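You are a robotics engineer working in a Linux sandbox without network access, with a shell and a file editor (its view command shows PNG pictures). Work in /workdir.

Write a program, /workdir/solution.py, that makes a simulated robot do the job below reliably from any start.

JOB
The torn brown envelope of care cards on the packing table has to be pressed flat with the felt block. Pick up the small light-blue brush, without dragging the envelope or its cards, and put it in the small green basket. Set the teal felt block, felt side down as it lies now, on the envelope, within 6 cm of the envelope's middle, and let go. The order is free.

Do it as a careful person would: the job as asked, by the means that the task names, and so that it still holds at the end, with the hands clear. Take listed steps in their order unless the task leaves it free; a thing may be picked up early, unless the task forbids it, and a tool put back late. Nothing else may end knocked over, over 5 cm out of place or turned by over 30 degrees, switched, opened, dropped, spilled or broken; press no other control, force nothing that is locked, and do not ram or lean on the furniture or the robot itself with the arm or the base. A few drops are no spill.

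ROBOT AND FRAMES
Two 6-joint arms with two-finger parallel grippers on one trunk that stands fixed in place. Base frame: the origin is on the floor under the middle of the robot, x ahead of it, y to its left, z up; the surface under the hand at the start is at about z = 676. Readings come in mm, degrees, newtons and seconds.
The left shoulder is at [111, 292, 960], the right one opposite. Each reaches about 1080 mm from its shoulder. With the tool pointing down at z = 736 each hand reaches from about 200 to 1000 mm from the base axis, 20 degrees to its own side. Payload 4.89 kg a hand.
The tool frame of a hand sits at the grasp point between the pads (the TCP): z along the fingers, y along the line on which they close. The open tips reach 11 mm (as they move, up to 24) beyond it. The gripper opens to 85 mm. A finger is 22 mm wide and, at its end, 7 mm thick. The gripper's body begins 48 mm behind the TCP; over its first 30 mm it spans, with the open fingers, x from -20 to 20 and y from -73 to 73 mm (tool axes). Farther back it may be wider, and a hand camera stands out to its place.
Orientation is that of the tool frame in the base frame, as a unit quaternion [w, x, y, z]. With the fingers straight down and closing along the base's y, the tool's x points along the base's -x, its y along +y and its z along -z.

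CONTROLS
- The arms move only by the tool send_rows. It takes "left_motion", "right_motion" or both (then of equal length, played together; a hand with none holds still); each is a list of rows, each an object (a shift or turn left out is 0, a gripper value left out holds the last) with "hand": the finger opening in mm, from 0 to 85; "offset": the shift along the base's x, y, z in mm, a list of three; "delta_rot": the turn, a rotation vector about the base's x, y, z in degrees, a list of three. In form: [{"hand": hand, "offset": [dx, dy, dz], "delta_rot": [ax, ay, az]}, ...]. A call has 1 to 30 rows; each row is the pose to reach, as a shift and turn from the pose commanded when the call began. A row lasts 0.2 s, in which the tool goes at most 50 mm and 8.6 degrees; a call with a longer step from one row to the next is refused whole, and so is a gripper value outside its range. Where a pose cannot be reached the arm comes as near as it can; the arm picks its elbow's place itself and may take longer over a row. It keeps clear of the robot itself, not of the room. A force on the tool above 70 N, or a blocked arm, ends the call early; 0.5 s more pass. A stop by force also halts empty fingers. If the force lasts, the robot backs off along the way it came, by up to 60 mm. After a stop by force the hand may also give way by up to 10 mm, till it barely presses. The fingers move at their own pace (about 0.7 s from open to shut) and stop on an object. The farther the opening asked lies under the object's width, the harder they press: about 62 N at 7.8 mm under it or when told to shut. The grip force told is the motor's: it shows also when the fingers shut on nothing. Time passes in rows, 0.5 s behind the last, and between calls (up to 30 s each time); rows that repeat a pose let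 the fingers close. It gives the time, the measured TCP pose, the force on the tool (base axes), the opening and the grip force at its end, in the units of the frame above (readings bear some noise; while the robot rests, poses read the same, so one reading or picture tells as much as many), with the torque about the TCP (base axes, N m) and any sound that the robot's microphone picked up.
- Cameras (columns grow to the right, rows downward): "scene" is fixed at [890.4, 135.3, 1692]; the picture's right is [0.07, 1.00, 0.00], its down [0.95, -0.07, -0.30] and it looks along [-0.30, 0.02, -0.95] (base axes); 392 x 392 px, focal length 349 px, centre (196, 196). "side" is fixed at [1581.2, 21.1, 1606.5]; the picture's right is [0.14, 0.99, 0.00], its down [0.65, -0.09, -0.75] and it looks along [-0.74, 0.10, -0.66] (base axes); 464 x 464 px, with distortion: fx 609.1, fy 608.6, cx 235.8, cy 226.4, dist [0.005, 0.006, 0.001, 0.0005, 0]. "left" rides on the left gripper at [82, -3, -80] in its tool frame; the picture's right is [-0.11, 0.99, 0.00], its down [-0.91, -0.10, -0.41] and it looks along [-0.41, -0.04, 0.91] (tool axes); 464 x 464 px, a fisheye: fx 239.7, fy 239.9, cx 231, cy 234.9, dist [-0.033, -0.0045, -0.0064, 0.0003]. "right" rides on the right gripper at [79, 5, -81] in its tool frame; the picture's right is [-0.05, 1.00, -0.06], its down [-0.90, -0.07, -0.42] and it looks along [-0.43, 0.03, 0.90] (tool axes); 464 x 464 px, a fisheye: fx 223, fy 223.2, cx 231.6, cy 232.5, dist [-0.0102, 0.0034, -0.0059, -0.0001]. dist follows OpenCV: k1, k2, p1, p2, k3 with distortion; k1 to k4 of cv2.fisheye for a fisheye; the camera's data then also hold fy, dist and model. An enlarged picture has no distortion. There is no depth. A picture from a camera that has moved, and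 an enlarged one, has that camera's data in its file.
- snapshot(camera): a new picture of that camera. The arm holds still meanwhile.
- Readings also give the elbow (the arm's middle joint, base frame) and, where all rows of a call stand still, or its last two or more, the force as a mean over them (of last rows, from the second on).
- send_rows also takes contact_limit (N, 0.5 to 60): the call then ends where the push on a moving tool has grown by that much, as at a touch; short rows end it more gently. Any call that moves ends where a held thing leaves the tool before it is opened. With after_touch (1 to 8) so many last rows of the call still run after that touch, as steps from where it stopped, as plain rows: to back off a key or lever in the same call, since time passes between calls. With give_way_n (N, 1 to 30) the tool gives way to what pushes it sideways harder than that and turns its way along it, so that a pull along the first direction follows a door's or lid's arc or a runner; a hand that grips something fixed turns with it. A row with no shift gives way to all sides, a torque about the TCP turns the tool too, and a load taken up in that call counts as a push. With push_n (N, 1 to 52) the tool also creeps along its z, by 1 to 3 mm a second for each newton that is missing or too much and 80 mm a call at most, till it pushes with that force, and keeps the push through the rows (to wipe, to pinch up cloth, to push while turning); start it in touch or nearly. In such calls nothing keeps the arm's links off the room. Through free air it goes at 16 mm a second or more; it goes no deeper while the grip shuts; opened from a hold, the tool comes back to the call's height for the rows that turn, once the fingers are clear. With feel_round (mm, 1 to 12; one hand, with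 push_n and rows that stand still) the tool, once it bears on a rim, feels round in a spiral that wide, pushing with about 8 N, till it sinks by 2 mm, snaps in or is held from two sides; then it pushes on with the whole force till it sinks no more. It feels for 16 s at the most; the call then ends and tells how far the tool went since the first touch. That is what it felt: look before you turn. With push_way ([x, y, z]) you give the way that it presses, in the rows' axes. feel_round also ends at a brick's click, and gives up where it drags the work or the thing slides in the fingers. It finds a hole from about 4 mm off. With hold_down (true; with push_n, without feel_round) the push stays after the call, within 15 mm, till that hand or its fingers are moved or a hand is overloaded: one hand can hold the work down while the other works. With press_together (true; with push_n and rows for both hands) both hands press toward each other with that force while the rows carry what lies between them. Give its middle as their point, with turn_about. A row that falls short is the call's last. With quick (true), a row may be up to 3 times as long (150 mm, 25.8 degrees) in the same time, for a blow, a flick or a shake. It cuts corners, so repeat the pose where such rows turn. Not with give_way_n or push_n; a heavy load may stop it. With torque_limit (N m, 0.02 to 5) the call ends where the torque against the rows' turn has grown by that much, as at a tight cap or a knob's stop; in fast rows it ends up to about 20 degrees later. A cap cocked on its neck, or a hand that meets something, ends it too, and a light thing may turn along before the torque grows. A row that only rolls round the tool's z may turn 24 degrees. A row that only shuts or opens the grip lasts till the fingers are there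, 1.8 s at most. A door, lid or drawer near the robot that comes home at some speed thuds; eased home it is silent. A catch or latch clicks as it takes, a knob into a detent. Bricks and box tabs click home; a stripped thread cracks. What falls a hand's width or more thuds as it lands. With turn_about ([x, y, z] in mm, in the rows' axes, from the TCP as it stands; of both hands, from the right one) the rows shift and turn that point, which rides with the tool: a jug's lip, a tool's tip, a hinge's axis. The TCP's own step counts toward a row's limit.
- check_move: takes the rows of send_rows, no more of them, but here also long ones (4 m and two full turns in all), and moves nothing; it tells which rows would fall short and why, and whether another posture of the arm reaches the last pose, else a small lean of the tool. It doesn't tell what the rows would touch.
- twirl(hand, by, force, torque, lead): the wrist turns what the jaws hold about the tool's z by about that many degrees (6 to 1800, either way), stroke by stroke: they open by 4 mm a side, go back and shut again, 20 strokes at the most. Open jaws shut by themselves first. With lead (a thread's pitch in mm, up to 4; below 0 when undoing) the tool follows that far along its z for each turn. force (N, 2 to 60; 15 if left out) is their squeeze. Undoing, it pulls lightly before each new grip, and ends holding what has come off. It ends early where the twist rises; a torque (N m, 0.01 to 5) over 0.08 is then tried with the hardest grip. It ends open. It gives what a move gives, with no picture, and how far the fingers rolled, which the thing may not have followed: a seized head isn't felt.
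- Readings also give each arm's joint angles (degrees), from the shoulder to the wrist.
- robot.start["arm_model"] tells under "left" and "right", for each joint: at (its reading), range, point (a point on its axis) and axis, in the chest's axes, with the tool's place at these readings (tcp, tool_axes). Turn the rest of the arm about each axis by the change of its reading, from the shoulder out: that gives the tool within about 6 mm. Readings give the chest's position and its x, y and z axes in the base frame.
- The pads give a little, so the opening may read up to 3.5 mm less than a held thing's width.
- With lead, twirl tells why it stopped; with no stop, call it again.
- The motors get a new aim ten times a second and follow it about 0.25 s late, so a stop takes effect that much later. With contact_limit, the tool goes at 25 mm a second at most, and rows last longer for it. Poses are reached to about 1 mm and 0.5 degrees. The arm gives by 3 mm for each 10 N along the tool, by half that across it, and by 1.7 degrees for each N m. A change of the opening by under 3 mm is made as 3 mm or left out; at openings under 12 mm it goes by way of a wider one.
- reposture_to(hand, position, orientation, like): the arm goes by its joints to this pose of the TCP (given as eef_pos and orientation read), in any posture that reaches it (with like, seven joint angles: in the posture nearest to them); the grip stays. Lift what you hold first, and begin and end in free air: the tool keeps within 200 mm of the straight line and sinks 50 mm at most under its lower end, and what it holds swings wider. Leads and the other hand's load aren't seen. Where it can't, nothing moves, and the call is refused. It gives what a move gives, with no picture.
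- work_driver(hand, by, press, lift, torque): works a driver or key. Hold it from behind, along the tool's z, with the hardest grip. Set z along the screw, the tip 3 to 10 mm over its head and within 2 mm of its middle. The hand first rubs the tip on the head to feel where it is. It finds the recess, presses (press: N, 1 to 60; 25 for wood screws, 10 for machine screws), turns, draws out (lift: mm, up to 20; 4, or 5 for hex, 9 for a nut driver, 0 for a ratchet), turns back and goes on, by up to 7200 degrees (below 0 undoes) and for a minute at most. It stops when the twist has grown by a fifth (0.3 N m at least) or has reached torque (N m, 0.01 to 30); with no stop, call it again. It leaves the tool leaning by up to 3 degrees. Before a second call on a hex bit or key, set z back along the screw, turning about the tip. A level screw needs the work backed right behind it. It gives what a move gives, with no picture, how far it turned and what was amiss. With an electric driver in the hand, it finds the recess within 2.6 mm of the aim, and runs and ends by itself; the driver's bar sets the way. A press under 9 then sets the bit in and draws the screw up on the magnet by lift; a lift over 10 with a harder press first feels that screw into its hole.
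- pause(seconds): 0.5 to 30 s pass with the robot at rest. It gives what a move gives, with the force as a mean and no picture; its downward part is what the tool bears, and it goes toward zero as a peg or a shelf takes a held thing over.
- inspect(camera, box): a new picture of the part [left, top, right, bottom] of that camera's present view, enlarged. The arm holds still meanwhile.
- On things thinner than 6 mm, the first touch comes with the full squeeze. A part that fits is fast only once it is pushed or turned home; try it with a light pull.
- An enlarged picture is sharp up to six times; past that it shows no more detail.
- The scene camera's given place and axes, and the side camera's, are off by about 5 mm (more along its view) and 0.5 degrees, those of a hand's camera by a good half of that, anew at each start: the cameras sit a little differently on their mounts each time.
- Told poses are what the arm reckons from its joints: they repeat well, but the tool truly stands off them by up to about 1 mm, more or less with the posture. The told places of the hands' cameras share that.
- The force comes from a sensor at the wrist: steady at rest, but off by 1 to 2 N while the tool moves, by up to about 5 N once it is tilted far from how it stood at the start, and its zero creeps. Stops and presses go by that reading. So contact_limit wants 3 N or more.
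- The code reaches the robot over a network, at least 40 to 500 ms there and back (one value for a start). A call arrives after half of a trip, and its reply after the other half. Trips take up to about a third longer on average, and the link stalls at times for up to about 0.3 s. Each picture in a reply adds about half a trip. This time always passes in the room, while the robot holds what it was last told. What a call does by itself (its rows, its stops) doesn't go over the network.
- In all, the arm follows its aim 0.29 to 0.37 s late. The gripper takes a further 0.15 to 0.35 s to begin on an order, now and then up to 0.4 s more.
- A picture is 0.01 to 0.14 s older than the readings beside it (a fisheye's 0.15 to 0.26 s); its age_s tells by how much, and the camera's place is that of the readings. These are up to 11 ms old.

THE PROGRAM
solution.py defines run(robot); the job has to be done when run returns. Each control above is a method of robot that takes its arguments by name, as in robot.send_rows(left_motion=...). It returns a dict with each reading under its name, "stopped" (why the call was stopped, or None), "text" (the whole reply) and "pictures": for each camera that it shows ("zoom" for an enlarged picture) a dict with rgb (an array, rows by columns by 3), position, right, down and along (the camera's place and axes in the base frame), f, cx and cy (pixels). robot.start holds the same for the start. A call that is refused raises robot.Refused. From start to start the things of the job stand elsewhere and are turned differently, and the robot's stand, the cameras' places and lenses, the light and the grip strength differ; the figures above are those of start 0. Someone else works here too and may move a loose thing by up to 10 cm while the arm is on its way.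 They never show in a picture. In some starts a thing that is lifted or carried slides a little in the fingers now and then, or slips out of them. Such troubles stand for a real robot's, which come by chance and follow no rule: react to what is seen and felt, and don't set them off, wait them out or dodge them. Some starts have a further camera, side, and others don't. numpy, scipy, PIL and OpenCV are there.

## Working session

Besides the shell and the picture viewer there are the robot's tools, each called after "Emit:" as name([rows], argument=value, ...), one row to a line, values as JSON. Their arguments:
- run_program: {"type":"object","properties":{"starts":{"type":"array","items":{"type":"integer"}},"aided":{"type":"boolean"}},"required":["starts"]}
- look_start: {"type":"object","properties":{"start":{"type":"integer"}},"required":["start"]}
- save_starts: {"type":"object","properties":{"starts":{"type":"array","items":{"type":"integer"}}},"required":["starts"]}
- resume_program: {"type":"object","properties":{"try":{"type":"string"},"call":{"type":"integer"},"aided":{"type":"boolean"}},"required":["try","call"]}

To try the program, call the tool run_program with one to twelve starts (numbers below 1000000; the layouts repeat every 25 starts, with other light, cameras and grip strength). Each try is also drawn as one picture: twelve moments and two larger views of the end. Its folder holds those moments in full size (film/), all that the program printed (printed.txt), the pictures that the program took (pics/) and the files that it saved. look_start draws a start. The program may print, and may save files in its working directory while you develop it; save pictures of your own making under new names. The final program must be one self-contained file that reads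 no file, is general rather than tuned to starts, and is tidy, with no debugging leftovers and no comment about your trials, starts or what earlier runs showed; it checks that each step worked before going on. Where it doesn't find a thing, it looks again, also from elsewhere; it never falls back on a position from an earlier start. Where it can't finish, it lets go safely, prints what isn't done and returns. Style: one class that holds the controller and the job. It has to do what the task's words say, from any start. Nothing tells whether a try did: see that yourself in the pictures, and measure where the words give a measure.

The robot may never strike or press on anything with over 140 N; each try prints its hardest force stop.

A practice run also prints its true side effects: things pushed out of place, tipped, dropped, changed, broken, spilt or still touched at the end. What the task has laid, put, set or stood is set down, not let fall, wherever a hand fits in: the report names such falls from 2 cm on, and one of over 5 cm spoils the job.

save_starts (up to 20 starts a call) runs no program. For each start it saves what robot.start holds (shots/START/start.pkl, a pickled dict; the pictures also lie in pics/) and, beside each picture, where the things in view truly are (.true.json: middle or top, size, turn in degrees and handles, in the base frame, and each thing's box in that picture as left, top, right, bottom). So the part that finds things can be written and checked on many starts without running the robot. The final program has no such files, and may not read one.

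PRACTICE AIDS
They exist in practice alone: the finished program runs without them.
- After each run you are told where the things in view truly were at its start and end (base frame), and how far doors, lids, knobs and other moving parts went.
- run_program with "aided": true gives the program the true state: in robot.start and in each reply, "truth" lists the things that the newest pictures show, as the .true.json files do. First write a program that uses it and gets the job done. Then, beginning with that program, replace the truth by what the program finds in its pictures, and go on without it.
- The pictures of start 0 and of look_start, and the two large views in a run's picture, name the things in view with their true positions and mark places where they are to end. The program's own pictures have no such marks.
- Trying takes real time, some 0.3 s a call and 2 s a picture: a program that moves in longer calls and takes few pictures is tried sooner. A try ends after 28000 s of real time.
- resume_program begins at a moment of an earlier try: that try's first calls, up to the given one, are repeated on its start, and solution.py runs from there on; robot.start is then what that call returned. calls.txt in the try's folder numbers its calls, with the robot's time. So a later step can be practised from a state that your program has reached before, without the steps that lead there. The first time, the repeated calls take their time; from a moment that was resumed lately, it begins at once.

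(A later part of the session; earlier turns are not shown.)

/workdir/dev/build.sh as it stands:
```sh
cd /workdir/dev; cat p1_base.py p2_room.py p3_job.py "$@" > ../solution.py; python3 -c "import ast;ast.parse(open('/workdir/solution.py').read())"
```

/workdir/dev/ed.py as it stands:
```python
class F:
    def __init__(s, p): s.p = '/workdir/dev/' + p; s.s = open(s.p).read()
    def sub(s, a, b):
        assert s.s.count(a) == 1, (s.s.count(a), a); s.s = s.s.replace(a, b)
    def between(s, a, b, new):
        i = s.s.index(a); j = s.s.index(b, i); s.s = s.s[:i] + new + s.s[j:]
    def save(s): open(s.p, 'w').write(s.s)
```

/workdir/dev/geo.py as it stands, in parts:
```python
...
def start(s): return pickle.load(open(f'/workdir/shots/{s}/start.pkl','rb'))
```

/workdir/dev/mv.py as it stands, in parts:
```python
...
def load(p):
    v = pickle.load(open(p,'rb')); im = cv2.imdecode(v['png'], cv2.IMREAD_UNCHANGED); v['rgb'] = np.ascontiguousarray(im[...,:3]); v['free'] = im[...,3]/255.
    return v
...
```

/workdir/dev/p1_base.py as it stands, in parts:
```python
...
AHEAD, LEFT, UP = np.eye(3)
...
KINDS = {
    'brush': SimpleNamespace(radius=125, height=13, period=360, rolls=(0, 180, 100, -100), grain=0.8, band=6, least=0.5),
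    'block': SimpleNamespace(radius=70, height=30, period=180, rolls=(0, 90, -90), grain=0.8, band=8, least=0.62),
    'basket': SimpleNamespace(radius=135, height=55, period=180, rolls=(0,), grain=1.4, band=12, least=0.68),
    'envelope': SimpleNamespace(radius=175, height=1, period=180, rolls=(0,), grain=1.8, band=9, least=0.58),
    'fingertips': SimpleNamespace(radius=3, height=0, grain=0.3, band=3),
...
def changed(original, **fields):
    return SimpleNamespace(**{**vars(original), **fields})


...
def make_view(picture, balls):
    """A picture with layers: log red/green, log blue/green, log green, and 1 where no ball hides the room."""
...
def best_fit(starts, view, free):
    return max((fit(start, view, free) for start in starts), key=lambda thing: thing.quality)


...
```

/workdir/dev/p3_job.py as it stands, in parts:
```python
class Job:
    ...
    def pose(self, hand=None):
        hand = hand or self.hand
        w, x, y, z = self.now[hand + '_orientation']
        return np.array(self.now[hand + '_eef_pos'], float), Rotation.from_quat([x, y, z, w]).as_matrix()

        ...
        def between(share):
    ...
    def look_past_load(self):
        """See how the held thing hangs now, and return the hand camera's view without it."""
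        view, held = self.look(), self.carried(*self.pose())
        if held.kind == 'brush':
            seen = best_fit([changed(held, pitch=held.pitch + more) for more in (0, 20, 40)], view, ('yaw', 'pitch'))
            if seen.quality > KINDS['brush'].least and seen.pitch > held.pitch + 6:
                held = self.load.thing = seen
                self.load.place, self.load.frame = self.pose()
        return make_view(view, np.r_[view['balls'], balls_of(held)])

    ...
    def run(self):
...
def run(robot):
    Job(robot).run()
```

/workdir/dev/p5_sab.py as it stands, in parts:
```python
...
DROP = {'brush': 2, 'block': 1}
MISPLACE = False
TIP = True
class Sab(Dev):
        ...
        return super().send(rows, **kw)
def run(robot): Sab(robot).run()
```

```bash
cd /workdir/dev; python3 - <<'E'
from ed import F
f=F('p3_job.py')
f.between("            if seen.quality > KINDS['brush'].least and","        return make_view(view, np.r_",'''            tipped = seen.quality > KINDS['brush'].least and seen.pitch > held.pitch + 6
        else:
            starts = [changed(held, at=held.at - 0.4 * abs(more) * UP, pitch=held.pitch + more, roll=0)
                      for more in (0, 18, -18)]
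            seen = best_fit(starts, view, ('x', 'y', 'z', 'pitch'))
            tipped = seen.quality > 0.8 and abs(seen.pitch - held.pitch) > 10 and not self.load.thing.roll
        if tipped:
            held = self.load.thing = seen
            self.load.place, self.load.frame = self.pose()
''')
f.save()
f=F('p5_sab.py'); f.sub("MISPLACE = False\nTIP = True","MISPLACE = True\nTIP = False"); f.sub("def run(robot): Sab(robot).run()","def run(robot): (Dev if abs(robot.start['left_eef_pos'][0] - X318) < 0.05 else Sab)(robot).run()"); f.save()
E
sh build.sh p4_log.py
```

```text
(no output)
```

Emit:
run_program(starts=[318,324])

```text
start 318: the program ran to its end; ended at 106 s after 47 calls; force stops 0; side effects: none; picture: runs/018_start318/film.png
truly, at the start (base frame, mm): small blue brush middle [950.0, -121.0, 782.0], turned 14.0 degrees; small green basket top [538.0, -271.0, 768.0], turned 84.0 degrees; teal felt block middle [459.0, -32.0, 780.0], turned -131.0 degrees; torn brown envelope middle [901.0, -60.0, 765.0]; small green basket middle [538.0, -271.0, 794.0], turned 84.0 degrees; bare quilted pillow middle [755.0, 385.0, 816.0]
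truly, at the end (base frame, mm): small blue brush middle [551.0, -264.0, 786.0], turned 60.0 degrees; small green basket top [538.0, -271.0, 768.0], turned 84.0 degrees; teal felt block middle [905.0, -68.0, 783.0], turned -135.0 degrees; torn brown envelope middle [901.0, -60.0, 765.0]; small green basket middle [538.0, -271.0, 794.0], turned 84.0 degrees; bare quilted pillow middle [755.0, 385.0, 816.0]
truly, parts that move: tape roller turns from 0 (shut) to 360 (open) degrees: 0 at the start, 0 to 0 on the way, 0 at the end; tape drum turns from 0 (shut) to 360 (open) degrees: 0 at the start, 0 to 0 on the way, 0 at the end
Done: the brush in the basket.
Done: the felt block on the envelope.

start 324: the program ran to its end; ended at 120 s after 46 calls; force stops 0; side effects: none; picture: runs/018_start324/film.png
truly, at the start (base frame, mm): small blue brush middle [949.0, 37.0, 675.0], turned 18.0 degrees; small green basket top [599.0, -120.0, 661.0], turned 89.0 degrees; teal felt block middle [697.0, 141.0, 674.0], turned -47.0 degrees; torn brown envelope middle [902.0, 86.0, 659.0]; small green basket middle [599.0, -120.0, 683.0], turned 89.0 degrees; bare quilted pillow middle [747.0, 464.0, 703.0]; lint roller middle [432.0, -478.0, 680.0], turned 67.0 degrees; quilted pillow middle [1032.0, -315.0, 705.0]
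truly, at the end (base frame, mm): small blue brush middle [602.0, -126.0, 678.0], turned -63.0 degrees; small green basket top [599.0, -120.0, 661.0], turned 89.0 degrees; teal felt block middle [903.0, 92.0, 677.0], turned -45.0 degrees; torn brown envelope middle [902.0, 86.0, 658.0]; lint roller middle [432.0, -478.0, 680.0], turned 67.0 degrees
truly, parts that move: tape roller turns from 0 (shut) to 360 (open) degrees: -0 at the start, -0 to -0 on the way, -0 at the end; tape drum turns from 0 (shut) to 360 (open) degrees: -0 at the start, -0 to -0 on the way, -0 at the end
Done: the brush in the basket.
Done: the felt block on the envelope.
```

```bash
cd /workdir/dev; python3 sm.py 018; awk '/put block/{n++} n>=1' ../runs/018_start318/log.txt | cut -c1-140 | sed -n 1,16p; sed -i 's/^def run(robot): (Dev.*/def run(robot): Sab(robot).run()/' p5_sab.py
```

```text
318  cal0.5 [r c22 z20 L5 T-135] SLIP LOWFAIL94.9 [r c12 z6 L10 T-180] low0.7 qb 0.63
324  cal0.82 [l c26 z18 L10 T105] low2.0 [l c7 z6 L5 T0] low0.4 qb 0.58
> put block
    85.3 right 17 [904.0, -70.4, 835.1] w 41.2 46.4
  held 15right pitch -0 -> -0 dyaw 0
  find envelope ['15right'] near envelope [915.3, -62.5, 763.3] yaw -1 roll 0 sc 1.04 q 0.53 sh 0.70
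    87.3 right 4 [903.0, -67.7, 834.8] w 41.2 46.4
    91.4 right 20 [903.8, -68.2, 796.2] w 41.2 45.7 stopped in row 17 (right hand): touch
  lowered True high by 0.7
< put True
    93.1 right 3 [903.8, -68.1, 796.0] w 55.5 0.1
    96.7 right 14 [900.8, -71.1, 923.5] w 55.5 0.0
    98.6 right 3 [900.8, -71.1, 923.4] w 85.2 0.0
  find envelope ['16right'] near envelope [915.6, -62.3, 763.3] yaw -4 roll 0 sc 1.03 q 0.72 sh 0.99
  find block ['16right'] near block [904.6, -67.7, 764.8] yaw 44 roll 0 sc 1.05 q 0.85 sh 1.00
> review
    104.5 right 22 [480.0, -329.6, 1163.3] w 85.2 0.0
  find envelope ['17scene'] near envelope [914.3, -52.7, 763.3] yaw -4 roll 0 sc 1.06 q 0.73 sh 1.00
```

```bash
cd /workdir/dev; cat build.sh; wc -l p*.py; cat p1_base.py
```

```text
cd /workdir/dev; cat p1_base.py p2_room.py p3_job.py "$@" > ../solution.py; python3 -c "import ast;ast.parse(open('/workdir/solution.py').read())"
   316 p1_base.py
   102 p2_room.py
    69 p2_v2.py
   769 p3_job.py
   677 p3_old.py
   720 p3_v2.py
    44 p4_log.py
    48 p5_sab.py
    23 p6_sab.py
  2768 total
"""Put the small blue brush in the green basket and set the felt block on the envelope.

Units are mm, degrees and newtons, in the robot's base frame. A thing is a namespace with
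kind, at (its middle, or the middle of the brush's head, at the height of its foot), yaw,
pitch (how far it droops), roll (which face is down) and scale (against the nominal size).
"""
import itertools
from collections import defaultdict
from types import SimpleNamespace

import cv2
import numpy as np
from scipy.optimize import minimize
from scipy.spatial import cKDTree
from scipy.spatial.transform import Rotation

HANDS = ('left', 'right')
OTHER = {'left': 'right', 'right': 'left'}
AHEAD, LEFT, UP = np.eye(3)

# Nominal sizes; the scale of each thing is measured in the pictures.
HEAD, TUFT, HANDLE = 39.0, 29.0, 103.5    # brush: head and tuft across, head's axis to handle's end
BLOCK = np.array([105.0, 38.6, 36.0])
FELT = 16.0
BASKET = np.array([187.0, 147.5, 57.5])
BASKET_FLOOR = np.array([153.0, 115.0, 4.5])
ENVELOPE = np.array([250.0, 177.0])
PIVOT = 19 * UP                           # the point about which a thing pitches and rolls
PAPER = 1.5                               # the envelope's thickness under a thing

# Per kind: radius, height of its outline, turn that maps it on itself, ways to lie, grain of a fine
# view, width of the band round its outline in which contrast counts, and least score of a sighting.
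KINDS = {
    'brush': SimpleNamespace(radius=125, height=13, period=360, rolls=(0, 180, 100, -100), grain=0.8, band=6, least=0.5),
    'block': SimpleNamespace(radius=70, height=30, period=180, rolls=(0, 90, -90), grain=0.8, band=8, least=0.62),
    'basket': SimpleNamespace(radius=135, height=55, period=180, rolls=(0,), grain=1.4, band=12, least=0.68),
    'envelope': SimpleNamespace(radius=175, height=1, period=180, rolls=(0,), grain=1.8, band=9, least=0.58),
    'fingertips': SimpleNamespace(radius=3, height=0, grain=0.3, band=3),
}
GOALS = {'brush': 'basket', 'block': 'envelope'}
CARRIED = tuple(GOALS)

WORK_MIDDLE, WORK_HALF = (690, 0), 480    # the square in front of the robot that the arms can serve
OPEN, SQUEEZE, LET_GO = 85, 8, 14         # finger openings: widest, under a held thing's width, over it
HOVER, CLEAR = 100, 12                    # height for looking at a thing, room left round a carried one
SLIDE, DROOP = 12, {'brush': 30, 'block': 18}   # how far a held thing may sink and swing between two looks
STRIDE, CREEP = 36, 5                     # lengths of a row in free air and near things
TOUCH, SETTLE = 4, 25                     # forces: one that counts as a touch, one that seats a tipped block
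NUDGE = 100                               # how far a thing that lies against the basket is slid along it


# ---------------------------------------------------------------- geometry

def turn(axis, angle):
    return cv2.Rodrigues(np.radians(angle) * axis)[0]


def wrap(angle, period=360):
    return (angle + period / 2) % period - period / 2


def unit(vector):
    return vector / np.linalg.norm(vector)


def apart(a, b):
    """Distance between two places, seen from above."""
    return float(np.hypot(a[0] - b[0], a[1] - b[1]))


def changed(original, **fields):
    return SimpleNamespace(**{**vars(original), **fields})


def tool_frame(yaw, lean=0):
    """Fingers down, leant about their closing line, with the hand camera on the side opposite yaw."""
    return turn(UP, yaw) @ turn(LEFT, -lean) @ np.diag([-1.0, 1.0, -1.0])


def tip_reach(opening):
    """How far the fingertips, which swing on an arc, reach beyond the TCP."""
    return 24.0 - 57.15 * (1 - np.sqrt(1 - (opening / 114.3 - 0.092) ** 2))


def ring(length, width, z, corner=None, count=6):
    """Points round a level rectangle with round corners; a circle if corner is left out."""
    corner = width / 2 if corner is None else corner
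    angle = (np.arange(4 * count) + 0.5) * np.pi / (2 * count)
    way = np.c_[np.cos(angle), np.sin(angle)]
    flat = np.sign(way) * [length / 2 - corner, width / 2 - corner] + corner * way
    return np.c_[flat, np.full(len(flat), z)]


def nominal_parts():
    """For each kind, the convex parts that show its colour."""
    angle = np.arange(8) * np.pi / 4
    cuts = [np.c_[np.full(8, x), y + wide * np.cos(angle), z + high * np.sin(angle)]
            for x, y, z, wide, high in ((15, -3, 9, 12.5, 7), (33, -5, 8.5, 6, 6), (58, -5.8, 8.5, 6, 6),
                                        (88, -2, 7.5, 4.7, 4.7), (97, -1, 6.5, 6, 2.5), (HANDLE, -1, 6.5, 2, 2))]
    head = np.r_[ring(32, 32, 0), ring(HEAD, HEAD, 12), ring(38, 38, 17)]
    return {
        'brush': [head] + [np.r_[a, b] for a, b in zip(cuts, cuts[1:])],
        'tuft': [np.r_[ring(TUFT, TUFT, 17), ring(TUFT, TUFT, 38)]],
        'block': [np.r_[ring(*BLOCK[:2], FELT, 3, 2), ring(*BLOCK[:2] - 2.2, BLOCK[2] - 1, 3, 2)]],
        'basket': [np.r_[ring(*BASKET_FLOOR[:2] + 4, 0, 16), ring(*BASKET[:2], BASKET[2] - 2, 24)]],
        'envelope': [ring(*ENVELOPE, 1, 1, 1)],
        'fingertips': [np.r_[ring(19, 13, 0, 0.5, 1), ring(19, 13, 37, 0.5, 1)],
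                       np.r_[ring(12, 23, 4, 0.5, 1), ring(12, 27, 37, 0.5, 1)]],
    }


PARTS = nominal_parts()


def lying(kind, at, yaw, scale=1.0):
    return SimpleNamespace(kind=kind, at=at, yaw=yaw, pitch=0, roll=0, scale=scale)


def attitude(thing):
    return turn(UP, thing.yaw) @ turn(LEFT, thing.pitch) @ turn(AHEAD, thing.roll)


def placed(thing, points):
    """Points of a nominal shape, carried to where the thing is."""
    return thing.at + thing.scale * ((points - PIVOT) @ attitude(thing).T + PIVOT)


def rolled(thing, roll, height):
    """The thing lying on another face at that height, with its coloured part where it was."""
    other = changed(thing, roll=roll, pitch=8 if roll and thing.kind == 'brush' else 0)
    middle = KINDS[thing.kind].height * UP
    return changed(other, at=np.r_[(thing.at + placed(thing, middle) - placed(other, middle))[:2], height])


def gripper_balls(opening, camera):
    """Balls (x, y, z, radius) in the tool frame that fill the fingers, the gripper and its camera."""
    tip, half = tip_reach(opening), opening / 2
    finger = [(x, half + 4, tip - back, 5.5) for x in (-6, 6) for back in (5, 14)]
    finger += [(x, half + 6, tip - back, 8) for x in (-4, 4) for back in (23, 34)]
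    finger += [(x, half + y, tip - 46, 11) for x in (-7, 7) for y in (9, 23)]
    finger += [(x, half * 0.6 + y, tip - 66, 13) for x in (-7, 7) for y in (12, 36)]
    finger += [(0, half * 0.25 + y, -72, 22) for y in (10, 40)]
    body = [(0, 0, -100, 38), (0, 0, -140, 42), (0, 0, -190, 45), (*camera, 26), (*(camera * 0.6 - 45 * UP), 16)]
    return np.array(finger + [(x, -y, z, r) for x, y, z, r in finger] + body)


# ---------------------------------------------------------------- pictures

def project(picture, points):
    """Pixel places of points, and which of them lie in the picture."""
    rays = points - picture['position']
    x, y, z = (rays @ picture[axis] for axis in ('right', 'down', 'along'))
    if picture.get('model') == 'fisheye':
        off = np.maximum(np.hypot(x, y), 1e-9)
        angle = np.arctan2(off, z)
        factor = angle * np.polyval([*picture['dist'][::-1], 1], angle ** 2) / off
        inside = angle < 1.0
    else:
        factor, inside = 1 / np.maximum(z, 1), z > 1
        if 'dist' in picture:
            square = np.minimum((x * x + y * y) * factor ** 2, 1)
            factor = factor * (1 + picture['dist'][0] * square + picture['dist'][1] * square ** 2)
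    column = picture['f'] * x * factor + picture['cx'] - 0.5
    row = picture.get('fy', picture['f']) * y * factor + picture['cy'] - 0.5
    rows, columns = picture['rgb'].shape[:2]
    inside &= (column > 0) & (column < columns - 1) & (row > 0) & (row < rows - 1)
    return np.stack([column, row], -1).astype(np.float32), inside


def make_view(picture, balls):
    """A picture with layers: log red/green, log blue/green, log green, and 1 where no ball hides the room."""
    free = np.ones(picture['rgb'].shape[:2], np.float32)
    circle = ring(2, 2, 0, count=3)[:, :2]
    for ball in balls:
        ray, radius = ball[:3] - picture['position'], 1.15 * ball[3] + 1
        if np.linalg.norm(ray) > 1.3 * radius and unit(ray) @ picture['along'] > 0.3:
            across = unit(np.cross(ray, picture['down']))
            rim = ball[:3] + radius * circle @ np.array([across, np.cross(unit(ray), across)])
            cv2.fillConvexPoly(free, cv2.convexHull(project(picture, rim)[0]).astype(np.int32), 0)
    red, green, blue = cv2.split(np.log(cv2.GaussianBlur(picture['rgb'].astype(np.float32), (0, 0), 0.7) + 6))
    return {**picture, 'balls': balls, 'layers': cv2.merge([red - green, blue - green, green, free])}


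def level_grid(middle, half, grain):
    """A square of points on the level of middle, rows along x and columns along y."""
    steps = grain * np.arange(-int(half / grain), int(half / grain) + 1)
    return middle + steps[:, None, None] * AHEAD + steps[None, :, None] * LEFT


def from_above(view, grid):
    """The view's red, blue and light layers at the grid's points, and where they are seen."""
    pixels, inside = project(view, grid)
    red, blue, light, free = cv2.split(cv2.remap(view['layers'], pixels, None, cv2.INTER_LINEAR))
    return red, blue, light, (inside & (free > 0.99)).astype(np.float32)


def blur(image, seen, sigma):
    return cv2.GaussianBlur(image * seen, (0, 0), sigma) / (cv2.GaussianBlur(seen, (0, 0), sigma) + 1e-4)


def ramp(value, zero, one):
    return np.clip((value - zero) / (one - zero), 0, 1)


def likeness(kind, view, grid):
    """How much each grid point looks like that kind (-1 to 1), the same against its surroundings, and what is seen."""
    red, blue, light, seen = from_above(view, grid)
    grain = grid[1, 0, 0] - grid[0, 0, 0]
    band = KINDS[kind].band / grain
    if kind == 'brush':
        hue = ramp(red - 0.4 * blue, 0.22, -0.12) * ramp(red + blue, -0.55, -0.3) * ramp(red - blue, -0.75, -0.5)
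        like = hue * ramp(light + 1.5 * np.clip(blue, -0.3, 0.3), 4.0, 4.6)
        # The sheen on the basket has the same hue, but is much darker than a brush next to it.
        size = int(12 / grain) * 2 + 1
        like *= ramp(light - cv2.dilate(light * (like * seen > 0.7), np.ones((size, size))), -1.0, -0.55)
    elif kind == 'block':
        teal = 0.4 * ramp(red, 0.15, 0.0) + 0.6 * ramp(red, -0.1, -0.6)
        like = teal * ramp(blue - 0.4 * red, -0.12, 0.0) * ramp(blue, 0.2, 0.08) * ramp(light, 3.4, 3.9)
    elif kind == 'basket':
        green = 0.5 * ramp(red, 0.18, 0.03) + 0.5 * ramp(red + blue, -0.05, -0.3) * ramp(red, 0.1, -0.05)
        like = green * ramp(blue - 0.4 * red, 0.25, 0.12) * ramp(light, 5.2, 4.8)
        size = int(7 / grain) * 2 + 1
        like = cv2.morphologyEx(like * seen, cv2.MORPH_CLOSE, cv2.getStructuringElement(cv2.MORPH_ELLIPSE, (size, size)))
    elif kind == 'envelope':
        pale = np.clip(light, 3.8, None) - 2 * np.clip(red, 0.1, 0.6)
        like = ramp(pale - blur(pale, seen, 2 * band), -0.07, 0.07) * (0.5 + 0.5 * ramp(red - blue, 0.1, 0.25))
    else:
        warm, lit = np.percentile(red - blue, 75), np.percentile(light, 60)
        like = np.maximum(ramp(red - blue, 0.6 * warm, 0.6 * warm - 0.12), ramp(light, lit - 0.2, lit - 0.5))
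    like = (2 * like - 1).astype(np.float32)
    return like, (like - blur(like, seen, band)) * seen, seen


def silhouette(thing, eye, grid):
    """The grid points that the thing's coloured parts cover, as seen from eye (0 to 1)."""
    grain, corner = grid[1, 0, 0] - grid[0, 0, 0], grid[0, 0]
    parts = [(placed(thing, part), 255) for part in PARTS[thing.kind]]
    if thing.kind == 'brush':
        foot, face = placed(thing, np.array([0 * UP, 17 * UP]))
        if (eye - face) @ (face - foot) > 0:
            parts.append((placed(thing, PARTS['tuft'][0]), 0))
    fine = np.zeros((3 * len(grid), 3 * len(grid)), np.uint8)
    for points, value in parts:
        cast = eye + (points - eye) * ((eye[2] - corner[2]) / np.maximum(eye[2] - points[:, 2:], 5))
        cells = ((cast - corner)[:, 1::-1] * 3 / grain + 1) * 16
        cv2.fillConvexPoly(fine, cv2.convexHull(cells.astype(np.int32)), value, cv2.LINE_8, 4)
    return cv2.resize(fine, grid.shape[:2], interpolation=cv2.INTER_AREA).astype(np.float32) / 255


def fit(guess, view, free=('x', 'y', 'yaw')):
    """Adjust the free measures of a guess till its outline matches the view.

    The result tells how well it matches (quality, up to 1) and how much of it is in view (shown).
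    """
    kind = KINDS[guess.kind]
    middle = placed(changed(guess, pitch=0, roll=0), np.array([42.0 * (guess.kind == 'brush'), 0, kind.height]))
    grid = level_grid(middle, kind.radius + 25 - apart(middle, guess.at), kind.grain)
    like, contrast, seen = likeness(guess.kind, view, grid)

    def varied(steps):
        step = defaultdict(float, zip(free, steps))
        return changed(guess, at=guess.at + kind.band / 2 * np.array([step['x'], step['y'], step['z']]),
                       yaw=guess.yaw + 4 * step['yaw'], pitch=guess.pitch + 6 * step['pitch'],
                       scale=float(np.clip(guess.scale + 0.05 * step['scale'], 0.78, 1.25)))

    best = minimize(lambda steps: -float((silhouette(varied(steps), view['position'], grid) * contrast).sum()),
                    np.zeros(len(free)), method='Nelder-Mead',
                    options={'initial_simplex': np.eye(len(free) + 1, len(free), -1),
                             'xatol': 0.04, 'fatol': 2, 'maxfev': 220})
    thing = varied(best.x)
    mask = silhouette(thing, view['position'], grid)
    edge = mask - cv2.GaussianBlur(mask, (0, 0), kind.band / kind.grain)
    weight = float((np.abs(edge) * seen).sum()) + 1e-6
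    return changed(thing, quality=float((edge * like * seen).sum()) / weight,
                   shown=weight / (float(np.abs(edge).sum()) + 1e-3))


def best_fit(starts, view, free):
    return max((fit(start, view, free) for start in starts), key=lambda thing: thing.quality)


def score(thing, view):
    """How far to trust a fitted thing; one on its side has to show its grey tuft or felt where they belong."""
    def colour(first, last):
        pixels = project(view, placed(thing, np.linspace(first, last, 15)))[0]
        return np.median(cv2.remap(view['layers'], pixels[None], None, cv2.INTER_LINEAR)[0], axis=0)

    doubt = 0
    if thing.roll and thing.kind == 'brush':
        tuft, handle = colour((-8, 0, 30), (8, 0, 30)), colour((25, -4, 9), (70, -4, 9))
        doubt = 0.05 + 0.25 * ramp(apart(tuft, handle), 0.3, 0.45)
    elif thing.roll:
        felt, back = colour((-40, 0, 6), (40, 0, 6)), colour((-40, 0, 27), (40, 0, 27))
        doubt = 0.05 + 0.25 * max(ramp(felt[0] - felt[1], 0.2, 0.4), ramp(felt[2] - back[2], -0.1, 0.1))
    return float(thing.quality * np.sqrt(thing.shown) - doubt)


def guesses(name, view, middle, half, scales, count=3):
    """The likeliest places for a thing of that kind within half of middle, which is at its foot's height."""
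    kind = KINDS[name]
    grain = 2.5 * kind.grain
    grid = level_grid(middle + kind.height * UP, half + kind.radius, grain)
    contrast = likeness(name, view, grid)[1]
    patch = level_grid(kind.height * UP, kind.radius, grain)
    found = []
    for yaw, scale in itertools.product(range(0, kind.period, 9), scales):
        thing = lying(name, np.zeros(3), yaw, scale)
        match = cv2.matchTemplate(contrast, silhouette(thing, 1e5 * UP, patch), cv2.TM_CCORR)
        _, peak, _, (column, row) = cv2.minMaxLoc(match)
        place = grid[row + len(patch) // 2, column + len(patch) // 2] - kind.height * UP
        found.append((peak / scale, changed(thing, at=place)))
    kept = []
    for _, thing in sorted(found, key=lambda item: -item[0]):
        if len(kept) < count and all(apart(thing.at, other.at) > 0.3 * kind.radius for other in kept):
            kept.append(thing)
    return kept
```

```bash
cd /workdir/dev; cat p2_room.py
```

```text
def table_height(views):
    """The level at which the wood's grain falls together in the views, and how well it does (up to 1)."""
    scores = {}
    for z in range(520, 920, 4):
        grid = level_grid(np.array([*WORK_MIDDLE, z], float), WORK_HALF, 5)
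        grains = []
        for view in views:
            red, blue, light, seen = from_above(view, grid)
            wood = cv2.erode(seen * (red > 0) * (red - blue > 0.3), np.ones((3, 3)))
            grains.append((np.clip(blur(light, wood, 1) - blur(light, wood, 4), -0.08, 0.08) * wood, wood))
        scores[z] = np.mean([(a * b).sum() / np.sqrt((a * a * in_b).sum() * (b * b * in_a).sum() + 1e-2)
                             for (a, in_a), (b, in_b) in itertools.combinations(grains, 2)])
    best = max(scores, key=scores.get)
    return float(best), float(scores[best])


def pillow_points(views, table):
    """Points that fill the large pale things, with heights counted from the table."""
    grain = 12
    grid = level_grid(np.array([*WORK_MIDDLE, table + 45]), WORK_HALF + 250, grain)
    pale, other = np.zeros((2, len(grid), len(grid)), bool)
    for view in views:
        red, blue, light, seen = from_above(view, grid)
        white = (red < 0.14) & (red > -0.3) & (red - blue < 0.3) & (light > 4.0)
        pale |= white & (seen > 0)
        other |= ~white & (seen > 0)
    filled = cv2.morphologyEx((pale & ~other & (grid[..., 0] > 300)).astype(np.uint8), cv2.MORPH_OPEN, np.ones((2, 2)))
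    shapes = [c for c in cv2.findContours(filled, cv2.RETR_EXTERNAL, cv2.CHAIN_APPROX_SIMPLE)[0]
              if cv2.contourArea(c) * grain ** 2 > 12000]
    foot = cv2.dilate(cv2.drawContours(np.zeros_like(filled), shapes, -1, 1, -1), np.ones((3, 3)))
    inward = np.clip(grain * (cv2.distanceTransform(foot, cv2.DIST_L2, 3) - 1), 0, 150)[foot > 0]
    top = 55 + 85 * np.sin(inward / 150 * np.pi / 2)
    return np.vstack([np.c_[grid[foot > 0][:, :2], share * top] for share in (0.4, 0.7, 1)])


def balls_of(thing):
    """Balls (x, y, z, radius) that fill the brush or the block."""
    if thing.kind == 'brush':
        balls = [(0, 0, 11, 20), (0, 0, 28, 18), (24, -4, 9, 11)]
        balls += [(x, np.interp(x, (60, 100), (-6, -1)), 8, 7) for x in range(35, 100, 9)]
    else:
        balls = [(x, y, z, 14) for x in np.linspace(-42, 42, 7) for y in (-9, 9) for z in (11, 25)]
    balls = np.array(balls, float)
    return np.c_[placed(thing, balls[:, :3]), thing.scale * balls[:, 3]]


def shell(balls):
    """Points round the balls."""
    return np.vstack([balls[:, :3] + 0.8 * balls[:, 3:] * way for way in np.r_[np.eye(3), -np.eye(3)]])


def surface_points(thing):
    """Points on the basket's wall, or round the brush or the block."""
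    if thing.kind != 'basket':
        return shell(balls_of(thing))
    floor, rim = ring(*BASKET_FLOOR, 14), ring(*BASKET[:2] - 12, BASKET[2], 18)
    loops = [floor + share * (rim - floor) for share in np.linspace(0, 1, 10)] + [ring(*BASKET, 24)]
    return placed(thing, np.vstack([np.linspace(a, b, int(apart(a, b) / 5) + 2)
                                    for loop in loops for a, b in zip(loop, np.roll(loop, 1, 0))]))


def holds(thing):
    """Ways to close the fingers on a thing, each with a cost.

    low is the height of the pads' lowest corner, spare the opening over the width, and twist
    the turn of the hand against the thing.
    """
    if thing.kind == 'block':
        lows = {26: 0} if thing.roll else {6: 0, 20: 25}
        ways = [(PIVOT, BLOCK[1], low, flip, cost) for low, cost in lows.items() for flip in (0, 180)]
    elif not thing.roll:
        # By the tuft, best with one pad toward the handle, which then cannot swing down.
        ways = [(PIVOT, TUFT, 19.5, twist, np.interp(abs(twist), (0, 90, 180), (35, 0, 20)))
                for twist in range(-180, 180, 15)]
    elif thing.roll == 180:
        ways = [(PIVOT, HEAD - 1, 7, flip + skew, 0.4 * abs(skew) + 15 * (not flip))
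                for flip in (0, 180) for skew in range(-40, 41, 10)]
    else:
        ways = [(PIVOT, HEAD - 1, 7, flip, 15 * (not flip)) for flip in (0, 180)]
        ways += [(32 * UP, TUFT, 4, twist, 30) for twist in (90, -90)]
    return [SimpleNamespace(spot=placed(thing, spot), width=width * thing.scale, low=low * thing.scale, spare=spare,
                            twist=twist, stroke=None, cost=cost + (30 - spare) / 2)
            for spot, width, low, twist, cost in ways for spare in (30, 14)]


def nudges(thing):
    """Ways to slide a thing along by a stroke of the shut fingers against its end, told like holds."""
    ends = {1: BLOCK[0] / 2, -1: BLOCK[0] / 2} if thing.kind == 'block' else {1: HEAD / 2}
    axis = turn(UP, thing.yaw)[:, 0]
    return [SimpleNamespace(spot=thing.at - sign * (end * thing.scale + 13 + run_up) * axis, width=0, low=6, spare=0,
                            twist=twist, stroke=sign * (run_up + NUDGE) * axis, cost=70 + 0.1 * run_up)
            for sign, end in ends.items() for run_up in (12, 65) for twist in (90, -90)]


def within(points, thing, size):
    """Whether, seen from above, all points lie in a rectangle of that nominal size on the thing."""
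    local = (np.atleast_2d(points) - thing.at) @ turn(UP, thing.yaw)
    return bool((np.abs(local[:, :2]) < thing.scale * size[:2] / 2).all())
```

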